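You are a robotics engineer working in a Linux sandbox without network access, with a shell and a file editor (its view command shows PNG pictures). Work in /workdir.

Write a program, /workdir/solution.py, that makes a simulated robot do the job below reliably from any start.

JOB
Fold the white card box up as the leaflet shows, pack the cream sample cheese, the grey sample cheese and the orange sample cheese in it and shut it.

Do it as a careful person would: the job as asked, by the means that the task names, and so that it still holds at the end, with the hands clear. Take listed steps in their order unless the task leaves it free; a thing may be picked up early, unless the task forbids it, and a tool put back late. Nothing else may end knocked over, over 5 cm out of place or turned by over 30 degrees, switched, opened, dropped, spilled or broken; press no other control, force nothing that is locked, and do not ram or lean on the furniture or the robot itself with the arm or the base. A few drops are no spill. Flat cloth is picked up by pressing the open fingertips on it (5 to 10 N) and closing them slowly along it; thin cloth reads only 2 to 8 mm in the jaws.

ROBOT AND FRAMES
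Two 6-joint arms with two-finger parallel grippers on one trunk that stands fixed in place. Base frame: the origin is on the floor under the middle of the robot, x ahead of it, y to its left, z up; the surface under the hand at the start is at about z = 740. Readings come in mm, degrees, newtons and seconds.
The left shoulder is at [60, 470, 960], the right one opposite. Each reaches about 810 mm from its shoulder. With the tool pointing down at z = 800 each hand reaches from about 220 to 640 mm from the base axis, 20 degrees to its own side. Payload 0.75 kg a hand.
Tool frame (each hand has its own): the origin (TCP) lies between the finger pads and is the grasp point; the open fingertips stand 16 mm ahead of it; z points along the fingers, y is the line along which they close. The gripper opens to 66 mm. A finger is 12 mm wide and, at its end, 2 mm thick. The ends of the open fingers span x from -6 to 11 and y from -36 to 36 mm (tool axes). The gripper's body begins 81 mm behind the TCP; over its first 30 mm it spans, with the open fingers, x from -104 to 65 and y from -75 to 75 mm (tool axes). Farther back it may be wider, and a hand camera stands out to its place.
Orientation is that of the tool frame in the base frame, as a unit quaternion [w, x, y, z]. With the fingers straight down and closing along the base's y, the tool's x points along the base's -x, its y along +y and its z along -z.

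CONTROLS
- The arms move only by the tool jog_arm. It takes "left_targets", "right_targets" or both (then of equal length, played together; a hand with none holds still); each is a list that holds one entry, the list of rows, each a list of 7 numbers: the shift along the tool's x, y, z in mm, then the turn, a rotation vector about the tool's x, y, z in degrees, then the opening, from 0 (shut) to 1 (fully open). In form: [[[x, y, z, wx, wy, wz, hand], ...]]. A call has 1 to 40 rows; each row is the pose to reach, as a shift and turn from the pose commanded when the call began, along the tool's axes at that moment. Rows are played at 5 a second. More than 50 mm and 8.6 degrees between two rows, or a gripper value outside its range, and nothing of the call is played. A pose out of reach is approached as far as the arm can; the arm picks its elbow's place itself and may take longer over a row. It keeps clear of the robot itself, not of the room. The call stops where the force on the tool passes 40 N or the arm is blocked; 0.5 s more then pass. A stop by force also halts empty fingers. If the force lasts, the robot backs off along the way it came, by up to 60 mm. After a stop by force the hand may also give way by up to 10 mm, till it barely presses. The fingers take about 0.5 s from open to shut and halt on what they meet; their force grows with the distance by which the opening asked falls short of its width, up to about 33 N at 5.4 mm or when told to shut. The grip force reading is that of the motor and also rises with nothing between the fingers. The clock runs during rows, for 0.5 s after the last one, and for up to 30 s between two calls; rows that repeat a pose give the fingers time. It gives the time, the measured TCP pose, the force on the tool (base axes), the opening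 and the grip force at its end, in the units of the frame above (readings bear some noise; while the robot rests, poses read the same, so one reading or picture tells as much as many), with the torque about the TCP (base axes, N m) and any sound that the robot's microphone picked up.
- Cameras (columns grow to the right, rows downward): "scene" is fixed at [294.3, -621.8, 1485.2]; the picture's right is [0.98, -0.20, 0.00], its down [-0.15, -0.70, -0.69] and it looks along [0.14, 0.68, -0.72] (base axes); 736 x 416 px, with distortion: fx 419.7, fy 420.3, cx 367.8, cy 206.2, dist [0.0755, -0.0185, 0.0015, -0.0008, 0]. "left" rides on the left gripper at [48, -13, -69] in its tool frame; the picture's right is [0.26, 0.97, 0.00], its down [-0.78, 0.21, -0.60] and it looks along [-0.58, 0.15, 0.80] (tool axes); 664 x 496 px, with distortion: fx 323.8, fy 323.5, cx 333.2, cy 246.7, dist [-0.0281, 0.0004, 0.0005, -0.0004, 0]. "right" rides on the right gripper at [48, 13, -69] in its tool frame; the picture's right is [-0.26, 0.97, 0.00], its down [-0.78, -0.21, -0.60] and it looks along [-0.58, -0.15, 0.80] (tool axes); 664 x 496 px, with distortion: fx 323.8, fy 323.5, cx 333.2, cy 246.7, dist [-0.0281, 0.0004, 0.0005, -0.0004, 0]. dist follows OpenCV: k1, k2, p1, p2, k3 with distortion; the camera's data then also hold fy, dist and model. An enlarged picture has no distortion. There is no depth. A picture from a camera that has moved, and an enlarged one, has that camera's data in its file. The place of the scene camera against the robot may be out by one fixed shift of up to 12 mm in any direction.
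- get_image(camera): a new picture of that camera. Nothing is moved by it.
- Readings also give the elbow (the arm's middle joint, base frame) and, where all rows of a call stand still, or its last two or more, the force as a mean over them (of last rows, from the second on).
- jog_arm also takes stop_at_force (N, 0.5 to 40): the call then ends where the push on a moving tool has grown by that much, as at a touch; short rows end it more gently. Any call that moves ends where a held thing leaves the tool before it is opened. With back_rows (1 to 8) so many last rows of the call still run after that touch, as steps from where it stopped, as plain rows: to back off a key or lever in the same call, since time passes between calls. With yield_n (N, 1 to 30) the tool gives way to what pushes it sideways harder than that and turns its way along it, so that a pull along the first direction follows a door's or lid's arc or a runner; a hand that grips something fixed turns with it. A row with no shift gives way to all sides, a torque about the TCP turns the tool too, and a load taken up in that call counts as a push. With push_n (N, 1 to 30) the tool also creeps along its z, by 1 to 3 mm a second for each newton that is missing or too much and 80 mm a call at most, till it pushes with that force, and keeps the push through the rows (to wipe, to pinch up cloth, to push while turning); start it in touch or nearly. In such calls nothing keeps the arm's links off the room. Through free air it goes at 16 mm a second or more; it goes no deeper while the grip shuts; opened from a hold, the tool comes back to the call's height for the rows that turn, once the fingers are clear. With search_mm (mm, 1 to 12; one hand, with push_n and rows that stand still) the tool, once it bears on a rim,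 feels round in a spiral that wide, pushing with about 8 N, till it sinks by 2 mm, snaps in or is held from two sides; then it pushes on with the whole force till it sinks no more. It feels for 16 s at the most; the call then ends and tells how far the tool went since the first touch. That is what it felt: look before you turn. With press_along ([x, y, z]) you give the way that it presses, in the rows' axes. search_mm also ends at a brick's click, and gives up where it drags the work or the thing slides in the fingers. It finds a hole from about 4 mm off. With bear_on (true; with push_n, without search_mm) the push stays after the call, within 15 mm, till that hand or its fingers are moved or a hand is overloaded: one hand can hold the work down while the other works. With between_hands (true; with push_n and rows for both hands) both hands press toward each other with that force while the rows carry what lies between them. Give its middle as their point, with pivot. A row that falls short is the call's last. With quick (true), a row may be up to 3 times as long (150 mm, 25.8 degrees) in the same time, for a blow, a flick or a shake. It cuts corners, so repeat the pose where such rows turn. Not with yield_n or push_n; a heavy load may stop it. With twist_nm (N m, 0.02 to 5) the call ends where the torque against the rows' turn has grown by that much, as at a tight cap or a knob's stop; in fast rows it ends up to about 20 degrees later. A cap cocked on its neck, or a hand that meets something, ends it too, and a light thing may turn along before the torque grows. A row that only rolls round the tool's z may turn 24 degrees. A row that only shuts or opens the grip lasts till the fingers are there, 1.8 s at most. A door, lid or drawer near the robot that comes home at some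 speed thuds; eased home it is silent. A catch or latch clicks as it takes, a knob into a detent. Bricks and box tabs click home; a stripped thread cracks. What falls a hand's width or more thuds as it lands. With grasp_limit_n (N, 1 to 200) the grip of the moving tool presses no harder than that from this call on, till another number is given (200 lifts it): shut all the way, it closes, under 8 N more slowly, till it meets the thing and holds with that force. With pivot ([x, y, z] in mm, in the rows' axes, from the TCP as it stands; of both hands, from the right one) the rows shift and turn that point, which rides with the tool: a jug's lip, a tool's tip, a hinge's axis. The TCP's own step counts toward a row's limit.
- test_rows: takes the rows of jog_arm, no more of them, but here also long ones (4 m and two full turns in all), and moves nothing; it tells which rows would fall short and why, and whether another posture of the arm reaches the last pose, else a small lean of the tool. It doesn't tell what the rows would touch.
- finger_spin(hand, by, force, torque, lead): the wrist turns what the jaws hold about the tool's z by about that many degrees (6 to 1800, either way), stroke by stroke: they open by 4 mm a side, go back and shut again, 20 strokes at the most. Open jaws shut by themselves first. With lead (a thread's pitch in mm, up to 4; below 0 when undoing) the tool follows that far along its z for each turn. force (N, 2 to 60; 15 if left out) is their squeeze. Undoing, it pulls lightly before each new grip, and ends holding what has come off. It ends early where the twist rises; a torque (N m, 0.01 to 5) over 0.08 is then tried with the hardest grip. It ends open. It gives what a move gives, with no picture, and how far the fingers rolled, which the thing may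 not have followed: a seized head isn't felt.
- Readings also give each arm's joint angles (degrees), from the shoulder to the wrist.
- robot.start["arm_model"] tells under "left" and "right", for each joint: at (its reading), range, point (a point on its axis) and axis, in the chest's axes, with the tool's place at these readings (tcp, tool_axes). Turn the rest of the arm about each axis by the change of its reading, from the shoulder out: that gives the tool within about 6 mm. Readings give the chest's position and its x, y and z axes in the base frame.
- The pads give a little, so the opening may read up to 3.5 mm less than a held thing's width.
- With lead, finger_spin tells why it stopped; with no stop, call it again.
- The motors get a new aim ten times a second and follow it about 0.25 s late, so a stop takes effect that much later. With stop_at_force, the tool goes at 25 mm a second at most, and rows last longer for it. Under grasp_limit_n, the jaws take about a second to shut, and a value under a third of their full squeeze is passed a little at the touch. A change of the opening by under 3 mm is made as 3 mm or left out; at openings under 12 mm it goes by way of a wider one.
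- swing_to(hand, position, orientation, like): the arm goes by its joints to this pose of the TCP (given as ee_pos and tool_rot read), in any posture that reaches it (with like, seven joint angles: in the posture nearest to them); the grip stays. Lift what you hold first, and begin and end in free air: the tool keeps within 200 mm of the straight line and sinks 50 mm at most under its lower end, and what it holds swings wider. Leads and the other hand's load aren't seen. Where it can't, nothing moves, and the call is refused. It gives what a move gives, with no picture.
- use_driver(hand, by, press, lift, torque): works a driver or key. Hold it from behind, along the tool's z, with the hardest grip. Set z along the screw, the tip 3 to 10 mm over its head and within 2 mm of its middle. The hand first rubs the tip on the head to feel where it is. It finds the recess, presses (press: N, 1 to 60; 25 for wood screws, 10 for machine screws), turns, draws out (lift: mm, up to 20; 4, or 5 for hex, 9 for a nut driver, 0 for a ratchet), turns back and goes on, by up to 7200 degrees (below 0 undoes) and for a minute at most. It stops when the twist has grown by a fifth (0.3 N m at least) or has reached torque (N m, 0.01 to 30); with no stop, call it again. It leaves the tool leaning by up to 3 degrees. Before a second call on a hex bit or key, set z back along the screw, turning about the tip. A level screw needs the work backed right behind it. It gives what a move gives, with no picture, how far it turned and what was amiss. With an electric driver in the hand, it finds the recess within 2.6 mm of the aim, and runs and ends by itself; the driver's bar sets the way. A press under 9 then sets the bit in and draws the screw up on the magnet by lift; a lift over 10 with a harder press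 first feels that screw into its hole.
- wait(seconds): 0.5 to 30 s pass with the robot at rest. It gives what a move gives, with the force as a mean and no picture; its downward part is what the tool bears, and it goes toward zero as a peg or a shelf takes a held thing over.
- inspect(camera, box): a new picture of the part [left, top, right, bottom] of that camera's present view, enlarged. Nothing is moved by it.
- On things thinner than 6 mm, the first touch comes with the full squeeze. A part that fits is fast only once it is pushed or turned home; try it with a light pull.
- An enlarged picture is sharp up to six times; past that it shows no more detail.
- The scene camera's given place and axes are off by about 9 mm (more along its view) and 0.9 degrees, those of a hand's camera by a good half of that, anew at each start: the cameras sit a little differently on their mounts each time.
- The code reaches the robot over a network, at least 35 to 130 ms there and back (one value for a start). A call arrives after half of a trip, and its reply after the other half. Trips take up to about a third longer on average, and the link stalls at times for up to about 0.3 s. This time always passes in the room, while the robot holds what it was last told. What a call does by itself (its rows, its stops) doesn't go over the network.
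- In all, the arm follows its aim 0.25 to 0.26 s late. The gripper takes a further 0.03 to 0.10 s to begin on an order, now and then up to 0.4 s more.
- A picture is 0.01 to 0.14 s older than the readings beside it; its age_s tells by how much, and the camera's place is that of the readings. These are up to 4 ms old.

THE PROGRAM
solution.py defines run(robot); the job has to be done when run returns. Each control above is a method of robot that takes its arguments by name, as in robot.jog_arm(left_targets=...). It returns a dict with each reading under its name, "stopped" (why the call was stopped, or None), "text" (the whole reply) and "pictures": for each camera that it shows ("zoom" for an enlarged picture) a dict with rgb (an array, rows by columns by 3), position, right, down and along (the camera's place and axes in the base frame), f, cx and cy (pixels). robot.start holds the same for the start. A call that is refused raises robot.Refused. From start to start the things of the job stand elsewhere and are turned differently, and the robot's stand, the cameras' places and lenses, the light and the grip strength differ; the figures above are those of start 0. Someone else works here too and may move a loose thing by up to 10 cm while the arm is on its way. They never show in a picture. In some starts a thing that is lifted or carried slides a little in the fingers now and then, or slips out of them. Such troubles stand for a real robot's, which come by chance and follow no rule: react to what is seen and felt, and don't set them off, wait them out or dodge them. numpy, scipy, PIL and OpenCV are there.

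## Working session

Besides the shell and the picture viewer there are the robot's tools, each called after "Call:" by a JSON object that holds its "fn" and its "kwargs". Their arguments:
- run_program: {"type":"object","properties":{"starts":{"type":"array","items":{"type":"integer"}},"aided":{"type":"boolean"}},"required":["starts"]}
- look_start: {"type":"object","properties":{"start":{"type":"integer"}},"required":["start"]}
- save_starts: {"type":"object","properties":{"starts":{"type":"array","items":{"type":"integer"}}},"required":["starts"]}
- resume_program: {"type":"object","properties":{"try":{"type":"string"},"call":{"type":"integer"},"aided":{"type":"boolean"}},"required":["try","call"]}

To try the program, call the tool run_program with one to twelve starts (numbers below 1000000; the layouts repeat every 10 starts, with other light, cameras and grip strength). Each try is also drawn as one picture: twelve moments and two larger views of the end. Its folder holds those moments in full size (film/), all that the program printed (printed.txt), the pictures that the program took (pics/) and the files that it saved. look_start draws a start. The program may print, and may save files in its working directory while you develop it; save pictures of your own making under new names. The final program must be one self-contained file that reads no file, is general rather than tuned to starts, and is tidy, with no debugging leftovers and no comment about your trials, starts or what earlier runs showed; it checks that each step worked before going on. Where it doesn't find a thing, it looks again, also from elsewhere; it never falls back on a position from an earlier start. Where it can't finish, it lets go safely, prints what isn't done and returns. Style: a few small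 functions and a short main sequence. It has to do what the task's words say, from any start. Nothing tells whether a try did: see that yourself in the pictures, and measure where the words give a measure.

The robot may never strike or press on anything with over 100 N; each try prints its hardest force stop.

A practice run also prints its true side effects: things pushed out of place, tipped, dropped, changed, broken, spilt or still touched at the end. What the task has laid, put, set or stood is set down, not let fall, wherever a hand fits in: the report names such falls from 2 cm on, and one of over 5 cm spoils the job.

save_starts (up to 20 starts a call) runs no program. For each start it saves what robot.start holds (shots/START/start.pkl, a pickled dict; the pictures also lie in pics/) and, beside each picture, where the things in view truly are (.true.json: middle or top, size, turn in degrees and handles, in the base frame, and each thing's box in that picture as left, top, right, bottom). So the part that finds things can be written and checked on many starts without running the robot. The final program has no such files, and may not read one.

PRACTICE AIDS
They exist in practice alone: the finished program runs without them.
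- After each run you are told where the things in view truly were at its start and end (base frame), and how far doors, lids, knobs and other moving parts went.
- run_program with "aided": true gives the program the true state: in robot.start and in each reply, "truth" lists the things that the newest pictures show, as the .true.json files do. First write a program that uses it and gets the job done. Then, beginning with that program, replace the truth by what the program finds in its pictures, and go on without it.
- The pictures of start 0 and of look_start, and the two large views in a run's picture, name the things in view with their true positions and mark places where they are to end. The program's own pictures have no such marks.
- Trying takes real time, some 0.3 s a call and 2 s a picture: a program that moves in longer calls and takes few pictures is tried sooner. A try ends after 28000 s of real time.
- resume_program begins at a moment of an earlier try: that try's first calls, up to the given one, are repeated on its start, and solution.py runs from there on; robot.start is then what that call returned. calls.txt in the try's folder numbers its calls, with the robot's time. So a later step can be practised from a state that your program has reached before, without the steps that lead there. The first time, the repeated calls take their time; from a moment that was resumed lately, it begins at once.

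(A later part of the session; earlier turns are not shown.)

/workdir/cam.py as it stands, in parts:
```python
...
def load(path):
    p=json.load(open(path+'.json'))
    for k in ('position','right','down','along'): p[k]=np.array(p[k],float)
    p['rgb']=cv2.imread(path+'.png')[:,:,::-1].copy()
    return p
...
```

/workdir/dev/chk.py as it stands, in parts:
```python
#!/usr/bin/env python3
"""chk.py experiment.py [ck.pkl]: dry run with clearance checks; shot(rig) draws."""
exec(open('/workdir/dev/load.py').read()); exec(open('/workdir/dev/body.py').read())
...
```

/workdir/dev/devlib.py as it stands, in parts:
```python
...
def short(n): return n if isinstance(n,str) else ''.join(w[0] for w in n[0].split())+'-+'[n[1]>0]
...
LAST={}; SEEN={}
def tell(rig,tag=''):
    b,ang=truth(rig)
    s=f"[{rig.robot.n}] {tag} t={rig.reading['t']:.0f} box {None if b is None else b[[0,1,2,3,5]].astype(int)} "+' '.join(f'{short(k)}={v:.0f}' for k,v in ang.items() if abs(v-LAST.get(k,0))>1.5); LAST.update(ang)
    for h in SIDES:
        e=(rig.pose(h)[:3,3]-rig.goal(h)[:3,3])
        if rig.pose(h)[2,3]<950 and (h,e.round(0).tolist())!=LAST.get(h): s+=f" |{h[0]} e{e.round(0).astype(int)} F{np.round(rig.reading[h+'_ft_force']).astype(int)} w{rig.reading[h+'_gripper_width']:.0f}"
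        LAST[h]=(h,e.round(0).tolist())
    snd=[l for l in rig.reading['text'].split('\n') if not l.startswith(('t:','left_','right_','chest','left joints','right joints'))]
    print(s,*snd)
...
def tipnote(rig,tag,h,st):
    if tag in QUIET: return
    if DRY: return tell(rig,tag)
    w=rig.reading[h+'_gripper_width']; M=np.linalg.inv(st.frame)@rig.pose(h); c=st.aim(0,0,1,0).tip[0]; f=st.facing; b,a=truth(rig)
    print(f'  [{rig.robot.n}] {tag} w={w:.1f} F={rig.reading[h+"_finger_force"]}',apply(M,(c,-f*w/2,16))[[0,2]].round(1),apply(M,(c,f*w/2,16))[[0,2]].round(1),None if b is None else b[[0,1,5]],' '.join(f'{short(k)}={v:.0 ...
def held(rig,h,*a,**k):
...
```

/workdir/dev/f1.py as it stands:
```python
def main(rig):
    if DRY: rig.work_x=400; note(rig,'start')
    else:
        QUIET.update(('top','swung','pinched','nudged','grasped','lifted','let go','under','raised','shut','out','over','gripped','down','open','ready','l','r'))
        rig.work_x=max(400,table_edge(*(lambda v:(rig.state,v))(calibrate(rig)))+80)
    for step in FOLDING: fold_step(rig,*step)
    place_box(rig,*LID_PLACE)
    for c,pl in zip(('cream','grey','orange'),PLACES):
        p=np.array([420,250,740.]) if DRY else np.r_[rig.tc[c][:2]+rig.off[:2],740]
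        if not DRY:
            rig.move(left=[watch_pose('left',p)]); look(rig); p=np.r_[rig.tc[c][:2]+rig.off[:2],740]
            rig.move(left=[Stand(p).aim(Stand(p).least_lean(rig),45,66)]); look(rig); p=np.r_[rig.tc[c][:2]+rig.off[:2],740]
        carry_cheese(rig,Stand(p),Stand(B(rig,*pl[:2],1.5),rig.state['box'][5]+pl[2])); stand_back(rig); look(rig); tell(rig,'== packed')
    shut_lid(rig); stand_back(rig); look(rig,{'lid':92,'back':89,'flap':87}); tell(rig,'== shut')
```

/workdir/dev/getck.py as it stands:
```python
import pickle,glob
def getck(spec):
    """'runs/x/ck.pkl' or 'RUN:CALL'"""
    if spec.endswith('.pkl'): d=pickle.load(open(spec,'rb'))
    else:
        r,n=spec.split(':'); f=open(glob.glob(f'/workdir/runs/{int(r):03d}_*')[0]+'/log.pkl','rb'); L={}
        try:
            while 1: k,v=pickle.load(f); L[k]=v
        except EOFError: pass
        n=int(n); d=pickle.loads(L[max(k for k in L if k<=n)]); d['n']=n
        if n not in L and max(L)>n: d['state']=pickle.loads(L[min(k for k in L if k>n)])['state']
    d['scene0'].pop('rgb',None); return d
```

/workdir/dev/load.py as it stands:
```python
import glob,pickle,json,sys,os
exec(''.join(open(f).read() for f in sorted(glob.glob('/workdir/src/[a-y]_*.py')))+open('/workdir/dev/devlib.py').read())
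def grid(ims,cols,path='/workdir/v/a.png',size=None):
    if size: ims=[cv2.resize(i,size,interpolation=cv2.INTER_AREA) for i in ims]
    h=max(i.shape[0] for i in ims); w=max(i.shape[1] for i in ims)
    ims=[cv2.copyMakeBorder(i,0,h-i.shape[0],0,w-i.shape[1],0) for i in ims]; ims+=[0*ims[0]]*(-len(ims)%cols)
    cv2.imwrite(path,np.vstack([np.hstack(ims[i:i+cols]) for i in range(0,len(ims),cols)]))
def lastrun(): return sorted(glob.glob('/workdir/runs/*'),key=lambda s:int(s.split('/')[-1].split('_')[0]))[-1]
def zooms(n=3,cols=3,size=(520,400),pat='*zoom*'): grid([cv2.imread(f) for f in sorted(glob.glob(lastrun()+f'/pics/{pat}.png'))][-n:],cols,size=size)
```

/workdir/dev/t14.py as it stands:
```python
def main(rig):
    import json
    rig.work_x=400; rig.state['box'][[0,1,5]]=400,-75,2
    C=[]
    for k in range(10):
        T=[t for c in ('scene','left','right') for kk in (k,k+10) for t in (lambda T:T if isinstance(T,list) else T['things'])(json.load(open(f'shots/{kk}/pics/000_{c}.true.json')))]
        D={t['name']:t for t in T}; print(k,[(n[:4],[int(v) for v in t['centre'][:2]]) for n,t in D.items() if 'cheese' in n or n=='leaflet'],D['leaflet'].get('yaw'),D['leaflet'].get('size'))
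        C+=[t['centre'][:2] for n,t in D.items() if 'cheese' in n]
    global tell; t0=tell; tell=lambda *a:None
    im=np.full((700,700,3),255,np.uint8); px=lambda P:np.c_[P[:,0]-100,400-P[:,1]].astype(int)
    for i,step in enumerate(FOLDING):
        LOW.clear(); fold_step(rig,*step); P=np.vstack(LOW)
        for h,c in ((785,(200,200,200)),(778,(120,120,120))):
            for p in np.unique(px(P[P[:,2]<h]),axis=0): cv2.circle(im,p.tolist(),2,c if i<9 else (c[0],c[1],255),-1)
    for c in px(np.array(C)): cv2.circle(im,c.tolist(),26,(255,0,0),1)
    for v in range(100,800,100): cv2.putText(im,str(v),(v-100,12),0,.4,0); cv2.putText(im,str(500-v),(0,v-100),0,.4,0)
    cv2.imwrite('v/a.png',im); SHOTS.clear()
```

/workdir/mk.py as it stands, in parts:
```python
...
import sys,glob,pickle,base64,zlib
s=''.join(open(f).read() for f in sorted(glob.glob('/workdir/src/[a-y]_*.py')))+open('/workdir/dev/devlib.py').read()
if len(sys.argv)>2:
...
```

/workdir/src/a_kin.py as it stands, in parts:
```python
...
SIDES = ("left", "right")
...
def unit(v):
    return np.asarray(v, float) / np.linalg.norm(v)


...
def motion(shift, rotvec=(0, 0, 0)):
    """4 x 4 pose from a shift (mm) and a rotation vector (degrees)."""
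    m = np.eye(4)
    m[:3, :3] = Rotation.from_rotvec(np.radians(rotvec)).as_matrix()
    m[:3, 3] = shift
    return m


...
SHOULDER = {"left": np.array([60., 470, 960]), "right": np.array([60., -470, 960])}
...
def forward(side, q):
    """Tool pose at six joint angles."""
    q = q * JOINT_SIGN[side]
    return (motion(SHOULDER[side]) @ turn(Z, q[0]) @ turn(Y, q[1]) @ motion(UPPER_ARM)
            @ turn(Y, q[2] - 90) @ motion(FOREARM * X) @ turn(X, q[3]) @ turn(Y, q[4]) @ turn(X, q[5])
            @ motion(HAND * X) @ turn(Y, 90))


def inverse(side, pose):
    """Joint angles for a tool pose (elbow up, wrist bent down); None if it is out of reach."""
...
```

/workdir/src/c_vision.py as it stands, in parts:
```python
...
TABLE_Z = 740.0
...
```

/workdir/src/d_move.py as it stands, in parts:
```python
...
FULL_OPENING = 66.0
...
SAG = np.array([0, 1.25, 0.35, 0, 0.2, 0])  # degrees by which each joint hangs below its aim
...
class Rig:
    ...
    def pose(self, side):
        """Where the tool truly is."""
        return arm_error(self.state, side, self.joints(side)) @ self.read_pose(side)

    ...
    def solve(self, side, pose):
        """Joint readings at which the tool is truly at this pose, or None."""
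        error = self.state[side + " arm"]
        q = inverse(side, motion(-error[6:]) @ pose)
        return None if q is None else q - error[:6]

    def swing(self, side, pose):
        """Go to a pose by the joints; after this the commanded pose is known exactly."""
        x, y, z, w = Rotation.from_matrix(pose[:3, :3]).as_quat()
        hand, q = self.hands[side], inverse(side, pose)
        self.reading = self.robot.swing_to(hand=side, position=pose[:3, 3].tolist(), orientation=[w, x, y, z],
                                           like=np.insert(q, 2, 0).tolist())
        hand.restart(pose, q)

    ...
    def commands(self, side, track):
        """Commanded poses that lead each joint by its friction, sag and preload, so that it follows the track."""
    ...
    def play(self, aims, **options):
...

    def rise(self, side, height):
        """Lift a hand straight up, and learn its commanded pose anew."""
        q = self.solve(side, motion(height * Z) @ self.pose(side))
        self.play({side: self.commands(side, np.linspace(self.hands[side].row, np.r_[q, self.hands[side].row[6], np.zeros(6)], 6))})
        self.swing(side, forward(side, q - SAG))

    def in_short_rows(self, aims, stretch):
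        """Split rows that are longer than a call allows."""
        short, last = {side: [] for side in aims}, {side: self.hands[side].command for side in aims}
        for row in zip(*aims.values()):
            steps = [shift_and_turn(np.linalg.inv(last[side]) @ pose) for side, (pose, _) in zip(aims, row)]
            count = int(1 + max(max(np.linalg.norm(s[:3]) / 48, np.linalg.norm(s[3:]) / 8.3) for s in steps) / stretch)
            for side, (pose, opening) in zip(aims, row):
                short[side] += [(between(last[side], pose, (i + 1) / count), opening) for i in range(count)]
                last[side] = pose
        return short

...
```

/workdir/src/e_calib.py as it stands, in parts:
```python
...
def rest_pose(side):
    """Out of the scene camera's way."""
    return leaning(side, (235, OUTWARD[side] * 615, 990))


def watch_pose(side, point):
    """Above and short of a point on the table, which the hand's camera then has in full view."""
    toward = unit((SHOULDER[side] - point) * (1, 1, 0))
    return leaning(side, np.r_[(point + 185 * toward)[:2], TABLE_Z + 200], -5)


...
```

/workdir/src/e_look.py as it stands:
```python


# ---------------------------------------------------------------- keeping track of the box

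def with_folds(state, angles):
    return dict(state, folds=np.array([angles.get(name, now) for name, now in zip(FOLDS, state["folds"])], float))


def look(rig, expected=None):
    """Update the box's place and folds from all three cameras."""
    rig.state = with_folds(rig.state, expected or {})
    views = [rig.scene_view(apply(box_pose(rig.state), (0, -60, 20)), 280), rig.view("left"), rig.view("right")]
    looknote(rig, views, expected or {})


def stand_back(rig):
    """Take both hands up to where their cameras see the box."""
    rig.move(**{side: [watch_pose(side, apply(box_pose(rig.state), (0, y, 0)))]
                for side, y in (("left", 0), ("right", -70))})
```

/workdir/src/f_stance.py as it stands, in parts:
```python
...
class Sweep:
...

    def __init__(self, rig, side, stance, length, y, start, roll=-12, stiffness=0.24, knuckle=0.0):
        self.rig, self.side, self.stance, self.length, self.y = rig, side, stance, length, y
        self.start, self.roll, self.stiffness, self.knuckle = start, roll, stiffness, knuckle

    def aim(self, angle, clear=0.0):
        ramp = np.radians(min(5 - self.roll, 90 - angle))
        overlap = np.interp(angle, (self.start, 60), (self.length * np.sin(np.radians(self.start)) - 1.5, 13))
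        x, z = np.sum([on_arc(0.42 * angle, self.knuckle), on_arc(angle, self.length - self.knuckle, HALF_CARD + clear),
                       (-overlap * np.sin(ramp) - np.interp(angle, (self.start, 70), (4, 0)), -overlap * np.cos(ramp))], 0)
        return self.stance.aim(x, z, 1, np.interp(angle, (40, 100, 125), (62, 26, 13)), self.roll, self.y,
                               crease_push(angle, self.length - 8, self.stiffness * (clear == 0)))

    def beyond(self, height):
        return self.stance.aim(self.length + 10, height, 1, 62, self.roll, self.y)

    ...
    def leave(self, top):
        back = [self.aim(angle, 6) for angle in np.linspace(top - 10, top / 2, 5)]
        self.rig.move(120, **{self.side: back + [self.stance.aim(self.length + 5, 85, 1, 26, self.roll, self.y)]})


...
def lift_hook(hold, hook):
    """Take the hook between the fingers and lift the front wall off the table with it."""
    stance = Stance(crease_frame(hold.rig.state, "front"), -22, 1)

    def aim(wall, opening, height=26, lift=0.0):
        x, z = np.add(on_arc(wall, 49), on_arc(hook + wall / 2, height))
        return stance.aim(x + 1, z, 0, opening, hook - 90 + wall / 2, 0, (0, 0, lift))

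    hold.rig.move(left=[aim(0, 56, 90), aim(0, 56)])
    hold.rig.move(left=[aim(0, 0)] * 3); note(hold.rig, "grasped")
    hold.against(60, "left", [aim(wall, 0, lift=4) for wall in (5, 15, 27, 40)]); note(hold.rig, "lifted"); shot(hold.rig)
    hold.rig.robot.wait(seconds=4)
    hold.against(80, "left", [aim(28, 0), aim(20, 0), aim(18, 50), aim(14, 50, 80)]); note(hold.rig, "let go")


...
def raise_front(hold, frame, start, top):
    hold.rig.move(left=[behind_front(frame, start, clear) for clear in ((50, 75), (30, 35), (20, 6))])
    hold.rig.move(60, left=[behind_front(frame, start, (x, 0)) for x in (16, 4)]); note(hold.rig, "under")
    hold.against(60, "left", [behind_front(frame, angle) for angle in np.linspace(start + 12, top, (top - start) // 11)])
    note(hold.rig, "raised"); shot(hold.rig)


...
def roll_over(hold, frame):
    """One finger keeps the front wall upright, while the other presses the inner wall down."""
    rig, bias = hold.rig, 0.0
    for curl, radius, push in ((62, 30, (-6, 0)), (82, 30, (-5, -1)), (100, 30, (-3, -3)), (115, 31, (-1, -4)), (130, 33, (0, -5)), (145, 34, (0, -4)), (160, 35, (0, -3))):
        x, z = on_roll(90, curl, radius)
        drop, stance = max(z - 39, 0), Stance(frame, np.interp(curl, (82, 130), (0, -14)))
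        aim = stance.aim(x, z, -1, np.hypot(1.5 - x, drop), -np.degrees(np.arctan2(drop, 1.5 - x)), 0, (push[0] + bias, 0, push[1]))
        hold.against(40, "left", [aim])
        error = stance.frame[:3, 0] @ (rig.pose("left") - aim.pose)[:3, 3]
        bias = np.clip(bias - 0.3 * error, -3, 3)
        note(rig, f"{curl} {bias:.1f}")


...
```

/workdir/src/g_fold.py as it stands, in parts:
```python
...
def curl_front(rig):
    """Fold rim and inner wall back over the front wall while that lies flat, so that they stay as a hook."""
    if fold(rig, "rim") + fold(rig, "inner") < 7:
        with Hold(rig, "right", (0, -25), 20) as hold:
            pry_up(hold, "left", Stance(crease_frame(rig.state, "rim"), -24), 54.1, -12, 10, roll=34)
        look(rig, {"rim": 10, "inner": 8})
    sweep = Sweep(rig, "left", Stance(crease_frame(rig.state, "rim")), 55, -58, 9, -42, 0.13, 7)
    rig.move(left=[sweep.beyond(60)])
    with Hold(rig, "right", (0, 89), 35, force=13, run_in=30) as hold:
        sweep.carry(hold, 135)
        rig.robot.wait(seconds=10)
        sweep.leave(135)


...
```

View /workdir/v/a.png

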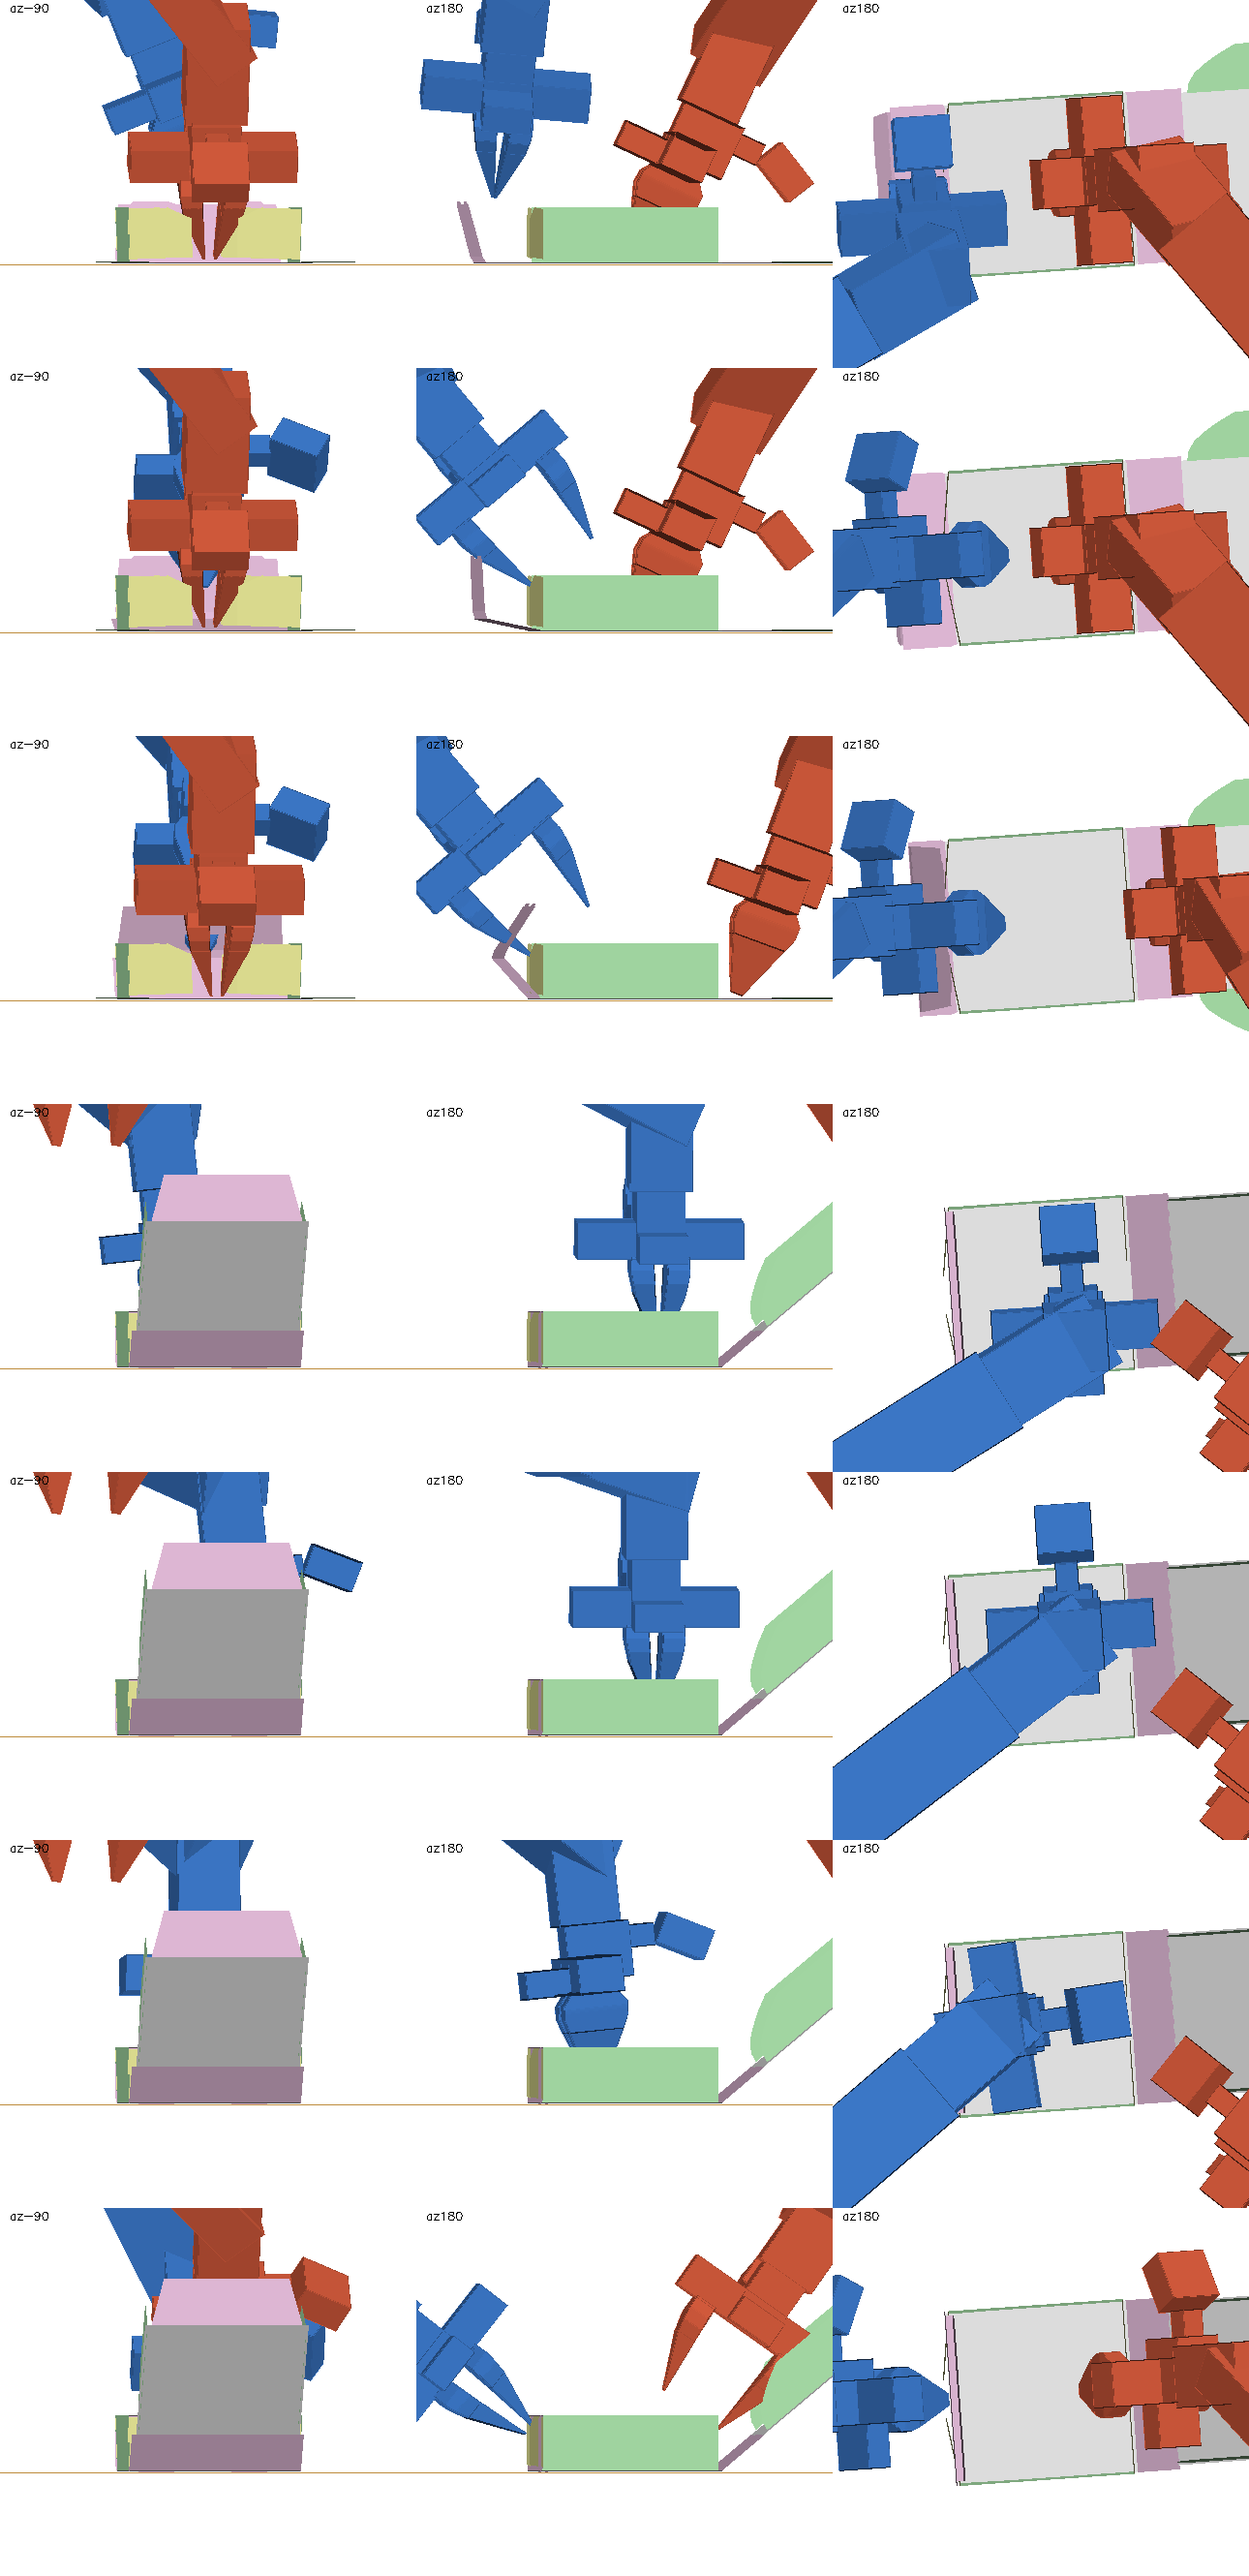

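```bash
cd /workdir; sed -i "s/,D\['leaflet'\].get('yaw'),D\['leaflet'\].get('size'))/,D.get('leaflet',{}).get('yaw'),D.get('leaflet',{}).get('size'))/" dev/t14.py; sed -i 's/; shot(hold.rig)//; s/; shot(rig)//; /^    shot(rig)$/d' src/*.py; python3 dev/chk.py dev/t14.py 23:40 && python3 -c "
import cv2; i=cv2.imread('/workdir/v/a.png'); cv2.imwrite('/workdir/v/a.png',i[:480,150:])"
```

```text
0 [('crea', [337, 265]), ('grey', [674, 209]), ('oran', [491, 255])] None None
1 [('crea', [346, 221]), ('grey', [591, 218]), ('oran', [614, 326])] None None
2 [('crea', [352, 282]), ('grey', [445, 251]), ('oran', [605, 263])] None None
3 [('crea', [584, 215]), ('grey', [468, 230]), ('oran', [588, 322])] None None
4 [('crea', [622, 210]), ('grey', [498, 277]), ('oran', [295, 308])] None None
5 [('crea', [390, 253]), ('grey', [682, 186]), ('oran', [561, 280])] None None
6 [('crea', [378, 280]), ('grey', [663, 274]), ('oran', [462, 252])] None None
7 [('crea', [505, 284]), ('grey', [418, 259]), ('oran', [584, 308])] None None
8 [('crea', [378, 218]), ('grey', [610, 309]), ('oran', [464, 221])] None None
9 [('crea', [492, 331]), ('grey', [405, 250]), ('oran', [536, 220])] None None
```

View /workdir/v/a.png

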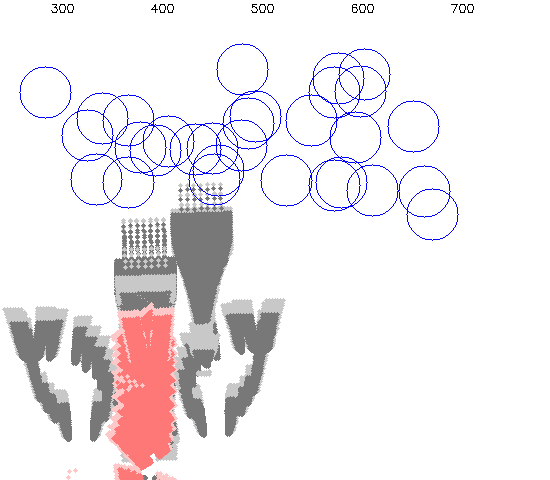

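```bash
cd /workdir; python3 - <<'E'
s=open('src/f_stance.py').read()
s=s.replace("start, roll=-12, stiffness=0.24, knuckle=0.0):","start, rolls=(-12, -12), stiffness=0.24, knuckle=0.0):")
s=s.replace("self.start, self.roll, self.stiffness, self.knuckle = start, roll, stiffness, knuckle","self.start, self.rolls, self.stiffness, self.knuckle = start, rolls, stiffness, knuckle")
s=s.replace("        ramp = np.radians(min(5 - self.roll, 90 - angle))","        roll = np.interp(angle, (self.start, 50), self.rolls)\n        ramp = np.radians(min(5 - roll, 90 - angle))")
s=s.replace("(62, 26, 13)), self.roll, self.y,","(62, 26, 13)), roll, self.y,").replace("height, 1, 62, self.roll, self.y)","height, 1, 62, self.rolls[0], self.y)").replace("85, 1, 26, self.roll, self.y)","85, 1, 26, self.rolls[1], self.y)")
s=s.replace("((50, 75), (30, 35), (20, 6))","((40, 80), (24, 35), (18, 6))")
open('src/f_stance.py','w').write(s)
s=open('src/g_fold.py').read()
s=s.replace("55, -58, 9, -42, 0.13, 7)","55, -58, 9, (-31, -42), 0.13, 7)")
open('src/g_fold.py','w').write(s)
s=open('src/e_look.py').read()
s=s.replace('(("left", 0), ("right", -70))','(("left", 0), ("right", -110))')
open('src/e_look.py','w').write(s)
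s=open('src/e_calib.py').read()
s=s.replace("TABLE_Z + 200], -5)","TABLE_Z + 215], -5)")
open('src/e_calib.py','w').write(s)
s=open('src/d_move.py').read()
i=s.index("    def rise("); j=s.index("    def in_short_rows")
s=s[:i]+'''    def rise(self, side, height):
        """Let go, lift a hand straight up, and learn its commanded pose anew."""
        now, opening = self.pose(side), min(self.reading[side + "_gripper_width"] + 8, FULL_OPENING)
        lifts = [motion(h * Z - (h > 70) * 20 * unit(now[:3, 3] - SHOULDER[side])) @ now for h in (0, 0, 0, 30, 60, height)]
        track = [np.r_[q, opening, np.zeros(6)] for q in (self.solve(side, pose) for pose in lifts) if q is not None]
        if track and now[2, 3] < TABLE_Z + 200:
            self.play({side: self.commands(side, track)})
        self.swing(side, forward(side, self.hands[side].row[:6] - SAG))

'''+s[j:]
open('src/d_move.py','w').write(s)
s=open('dev/devlib.py').read()
s=s.replace("e{e.round(0).astype(int)} F{np.round(rig.reading[h+'_ft_force']).astype(int)} w{rig.reading[h+'_gripper_width']:.0f}\"","{','.join(f'{v:.0f}' for v in e)} F{np.linalg.norm(rig.reading[h+'_ft_force']):.0f} w{rig.reading[h+'_gripper_width']:.0f}\"")
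s=s.replace("if rig.pose(h)[2,3]<950","if rig.pose(h)[2,3]<900").replace("box {None if b is None else b[[0,1,2,3,5]].astype(int)} \"","{None if b is None else ','.join(f'{v:.0f}' for v in b[[0,1,5]])} \"")
s=s.replace("None if b is None else b[[0,1,5]],' '.join(f'{short(k)}={v:.0f}' for k,v in a.items() if abs(v)>1.5))","' '.join(f'{short(k)}={v:.0f}' for k,v in a.items() if abs(v-LAST.get(k,0))>1.5))")
open('dev/devlib.py','w').write(s)
s=open('dev/f1.py').read()
s=s.replace("'ready','l','r'))","'ready','l','r','down','pressed','up'))")
open('dev/f1.py','w').write(s)
E
sed -i 's/        note(rig, f"{curl} {bias:.1f}")/        note(rig, "roll")/' src/f_stance.py; sed -i "s/'ready',/'ready','roll',/" dev/f1.py
python3 dev/chk.py dev/f1.py 23:40 | grep "ymax\|hh=" | cut -c1-80 | head -12; python3 - <<'E'
exec(open('/workdir/dev/load.py').read())
for s in SIDES: print(inverse(s,rest_pose(s).pose))
E
./mk.py dev/f1.py; git add -A; git commit -qm "steps"
```

```text
rolled       t=272 hh=26 -ymax=-137 lq1=24 |r.f+ floor:1 |r.f- floor:1
  top        t=288 lq1=23 -ymax=-178 hh=19 |r.f+ front:2,fe+:-1 |r.f- front:2,fe
  under      t=317 ltable=22 lq4=23 -ymax=-181 |l.f+ front:-1,rim:-1,inner:4 |r.
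  raised     t=320 ltable=28 -ymax=-158 hh=26 |l.f+ inner:-0 |r.f+ floor:1 |r.f-
  == ['front'] t=330 -ymax=-141
  under      t=341 -ymax=-152 |l.f- inner:-1 |r.f+ back:1 |r.f- back:1
rolled       t=448 lq5=21 lq1=27 hh=18 |l.f+ lid:1 |l.f- lid:5
  top        t=456 lq5=21 lq1=27 rq4=17 hh=18 |l.f+ lid:1 |l.f- lid:5
  == [('wing', -1)] t=466 rq4=24 hh=28 lq5=21 lq1=27
rolled       t=481 lq5=21 lq1=27 hh=18 |l.f+ lid:1 |l.f- lid:5
  top        t=488 lq5=21 lq1=27 hh=11 |l.f+ lid:1 |l.f- lid:5
  gripped    t=530 -ymax=-301
[-39.64 -23.57 123.8   -0.    79.77   0.  ]
[-39.64 -23.57 123.8   -0.    79.77   0.  ]
bash: git: command not found
bash: git: command not found
```

Call:
{"fn": "run_program", "kwargs": {"starts": [8], "aided": true}}

```text
start 8: the program ran to its end; ended at 774 s after 369 calls; force stops 0; side effects: none; picture: runs/057_start8/film.png
truly, at the start (base frame, mm): white card box middle [337.0, -13.0, 741.0], turned -179.0 degrees; cream sample cheese middle [378.0, 218.0, 759.0], turned 98.0 degrees; white card box inside top [337.0, -14.0, 743.0], turned -179.0 degrees; grey sample cheese middle [610.0, 309.0, 758.0], turned -74.0 degrees; orange sample cheese middle [464.0, 221.0, 757.0], turned 34.0 degrees; white card box right side middle [235.0, -14.0, 741.0], turned to -0.0 degrees (shut 90.0, open 0.0); white card box right front ear middle [234.0, 93.0, 741.0], turned to -0.0 degrees (shut 90.0, open 0.0); white card box front wall middle [335.0, 94.0, 741.0], turned to -0.0 degrees (shut 90.0, open 0.0); white card box right back ear middle [237.0, -120.0, 741.0], turned to 0.0 degrees (shut 90.0, open 0.0); white card box back wall middle [338.0, -119.0, 741.0], turned to -0.0 degrees (shut 90.0, open 0.0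); white card box wall top middle [334.0, 122.0, 741.0], turned to -0.0 degrees (shut 90.0, open 0.0); white card box left side middle [438.0, -11.0, 741.0], turned to -0.0 degrees (shut 90.0, open 0.0); white card box inner wall middle [334.0, 149.0, 741.0], turned to 0.0 degrees (shut 90.0, open 0.0); white card box left front ear middle [436.0, 97.0, 741.0], turned to -0.0 degrees (shut 90.0, open 0.0); white card box left back ear middle [439.0, -117.0, 741.0], turned to 0.0 degrees (shut 90.0, open 0.0); white card box lid middle [340.0, -220.0, 741.0], turned to 0.0 degrees (shut 90.0, open 0.0)
truly, at the end (base frame, mm): white card box wall top middle [403.0, 110.0, 791.0], turned to 89.5 degrees (shut 90.0, open 0.0); white card box front wall middle [403.0, 113.0, 766.0], turned to 89.4 degrees (shut 90.0, open 0.0); white card box inner wall middle [403.0, 106.0, 766.0], turned to 89.7 degrees (shut 90.0, open 0.0); white card box lid flap middle [403.0, 101.0, 767.0], turned to 85.8 degrees (shut 90.0, open 0.0); white card box right side middle [330.0, 28.0, 766.0], turned to 89.7 degrees (shut 90.0, open 0.0); white card box right lid wing middle [335.0, 24.0, 770.0], turned to 92.4 degrees (shut 90.0, open 0.0); white card box lid middle [407.0, 24.0, 788.0], turned to 93.9 degrees (shut 90.0, open 0.0); white card box right back ear middle [361.0, -49.0, 766.0], turned to 89.4 degrees (shut 90.0, open 0.0); white card box back wall middle [410.0, -52.0, 766.0], turned to 87.5 degrees (shut 90.0, open 0.0); white card box left lid wing middle [478.0, 30.0, 770.0], turned to 92.5 degrees (shut 90.0, open 0.0); white card box left side middle [483.0, 34.0, 766.0], turned to 89.7 degrees (shut 90.0, open 0.0)
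truly, parts that move: white card box right side turns from 90 (shut) to 0 (open) degrees: -0 at the start, -0 to 143.2 on the way, 89.7 at the end; white card box right front ear turns from 90 (shut) to 0 (open) degrees: -0 at the start, -19.8 to 155.4 on the way, 89.6 at the end; white card box front wall turns from 90 (shut) to 0 (open) degrees: -0 at the start, -0.2 to 92.4 on the way, 89.4 at the end; white card box right back ear turns from 90 (shut) to 0 (open) degrees: 0 at the start, -19.7 to 172 on the way, 89.4 at the end; white card box back wall turns from 90 (shut) to 0 (open) degrees: -0 at the start, -0.2 to 90.5 on the way, 87.5 at the end; white card box wall top turns from 90 (shut) to 0 (open) degrees: -0 at the start, -0 to 107.4 on the way, 89.5 at the end; white card box left side turns from 90 (shut) to 0 (open) degrees: -0 at the start, -0 to 139.6 on the way, 89.7 at the end; white card box inner wall turns from 90 (shut) to 0 (open) degrees: 0 at the start, -0.4 to 108.1 on the way, 89.7 at the end
cal off [4.44 1.88 0.22] agree [1.   1.   1.   1.   0.99 0.94 1.   1.   1.   1.   1.   1.   1.   1.   1.   1.   0.98] edge 266.0
[44]   slid t=86 392,-69,2 
  [51] rolled w=43.2 F=11.0 [-3.2  3.6] [36.8 19.7] s+=25
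[65]   == [('side', 1)] t=155 383,-72,-4 s+=83
  [72] rolled w=51.8 F=11.4 [-4.4  2.2] [43.4 22. ] s-=29
[86]   == [('side', -1)] t=224 390,-71,-1 s-=85 fe-=-7 be-=-7
[98]   == [('back ear', -1)] t=252 390,-72,-1 be-=91
[110]   == [('back ear', 1)] t=280 389,-74,-2 be+=93
[122]   == [('front ear', -1)] t=305 391,-72,-2 fe-=82
[134]   == [('front ear', 1)] t=329 391,-68,-1 fe+=81
  [141] rolled w=49.0 F=12.2 [2.4 1.5] [43.8 27.8] fe-=96 rim=10 inner=28
[159]   == ['rim', 'inner'] t=383 392,-67,-2 rim=62 inner=13
[179]   == ['front'] t=432 392,-66,-2 s-=83 front=49 rim=53 s+=81 inner=10
[194]   in t=460 394,-67,-2 s-=88 fe-=91 front=91 rim=70 s+=88 inner=102 fe+=91 |l -1,-1,3 F24 w14 |r 2,0,-1 F15 w10
[196]   in t=464 394,-67,-2 rim=80 |l -0,1,1 F27 w10 heard: click, click
[203]   == ['front', 'rim', 'inner'] t=477 395,-67,-2 rim=89 inner=90
[211]   slid t=488 401,25,3 
  [218] rolled w=0.6 F=0.0 [-13.9   4. ] [-13.3   4.3] w+=2
  [223] rolled w=33.8 F=10.9 [-6.   5.3] [25.2 18. ] w+=30
[237]   == [('wing', 1)] t=539 414,20,-4 w+=93
[245]   slid t=550 406,37,0 
  [252] rolled w=50.6 F=11.9 [-13.1   2.5] [33.7 21.7] w-=35
[266]   == [('wing', -1)] t=592 404,36,2 w-=93
  [273] rolled w=51.0 F=11.5 [-12.4   2.6] [35.  21.3] flap=34
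[287]   == ['flap'] t=628 404,35,3 flap=55
[300]   == ['back'] t=671 406,33,3 back=40
lean 6 6 [381.06   5.18 743.  ]
[318] == packed t=693 406,33,3 
lean 6 8 [442.96   8.66 743.  ]
[336] == packed t=716 406,33,3 
lean 6 6 [408.98  60.83 743.  ]
[354] == packed t=736 406,33,3 
[358]   seated t=749 405,32,3 back=90 lid=70 |l 1,-1,-1 F9 w8 |r -4,0,-4 F7 w59
[359]   before t=751 405,32,3 lid=71 |l 1,1,-2 F9 w53 |r -4,-3,-6 F5 w58
[360]   tucked t=754 406,32,2 back=86 be+=89 flap=88 lid=78 |l -0,-2,1 F19 w44 |r -2,-3,-6 F11 w59
[362]   drawn t=756 407,33,2 back=88 flap=125 lid=81 |l 1,-5,10 F12 w17 |r -1,-2,-3 F27 w56
[363]   in t=758 406,31,2 flap=86 lid=94 |l 2,0,4 F10 w26 |r -1,-5,-3 F18 w54
[369] == shut t=774 406,31,2
```

```bash
cd /workdir; du -sh runs/057_start8; df -h . | tail -1
```

```text
104M	runs/057_start8
/dev/vda        252G  2.0G   80G   3% /
```

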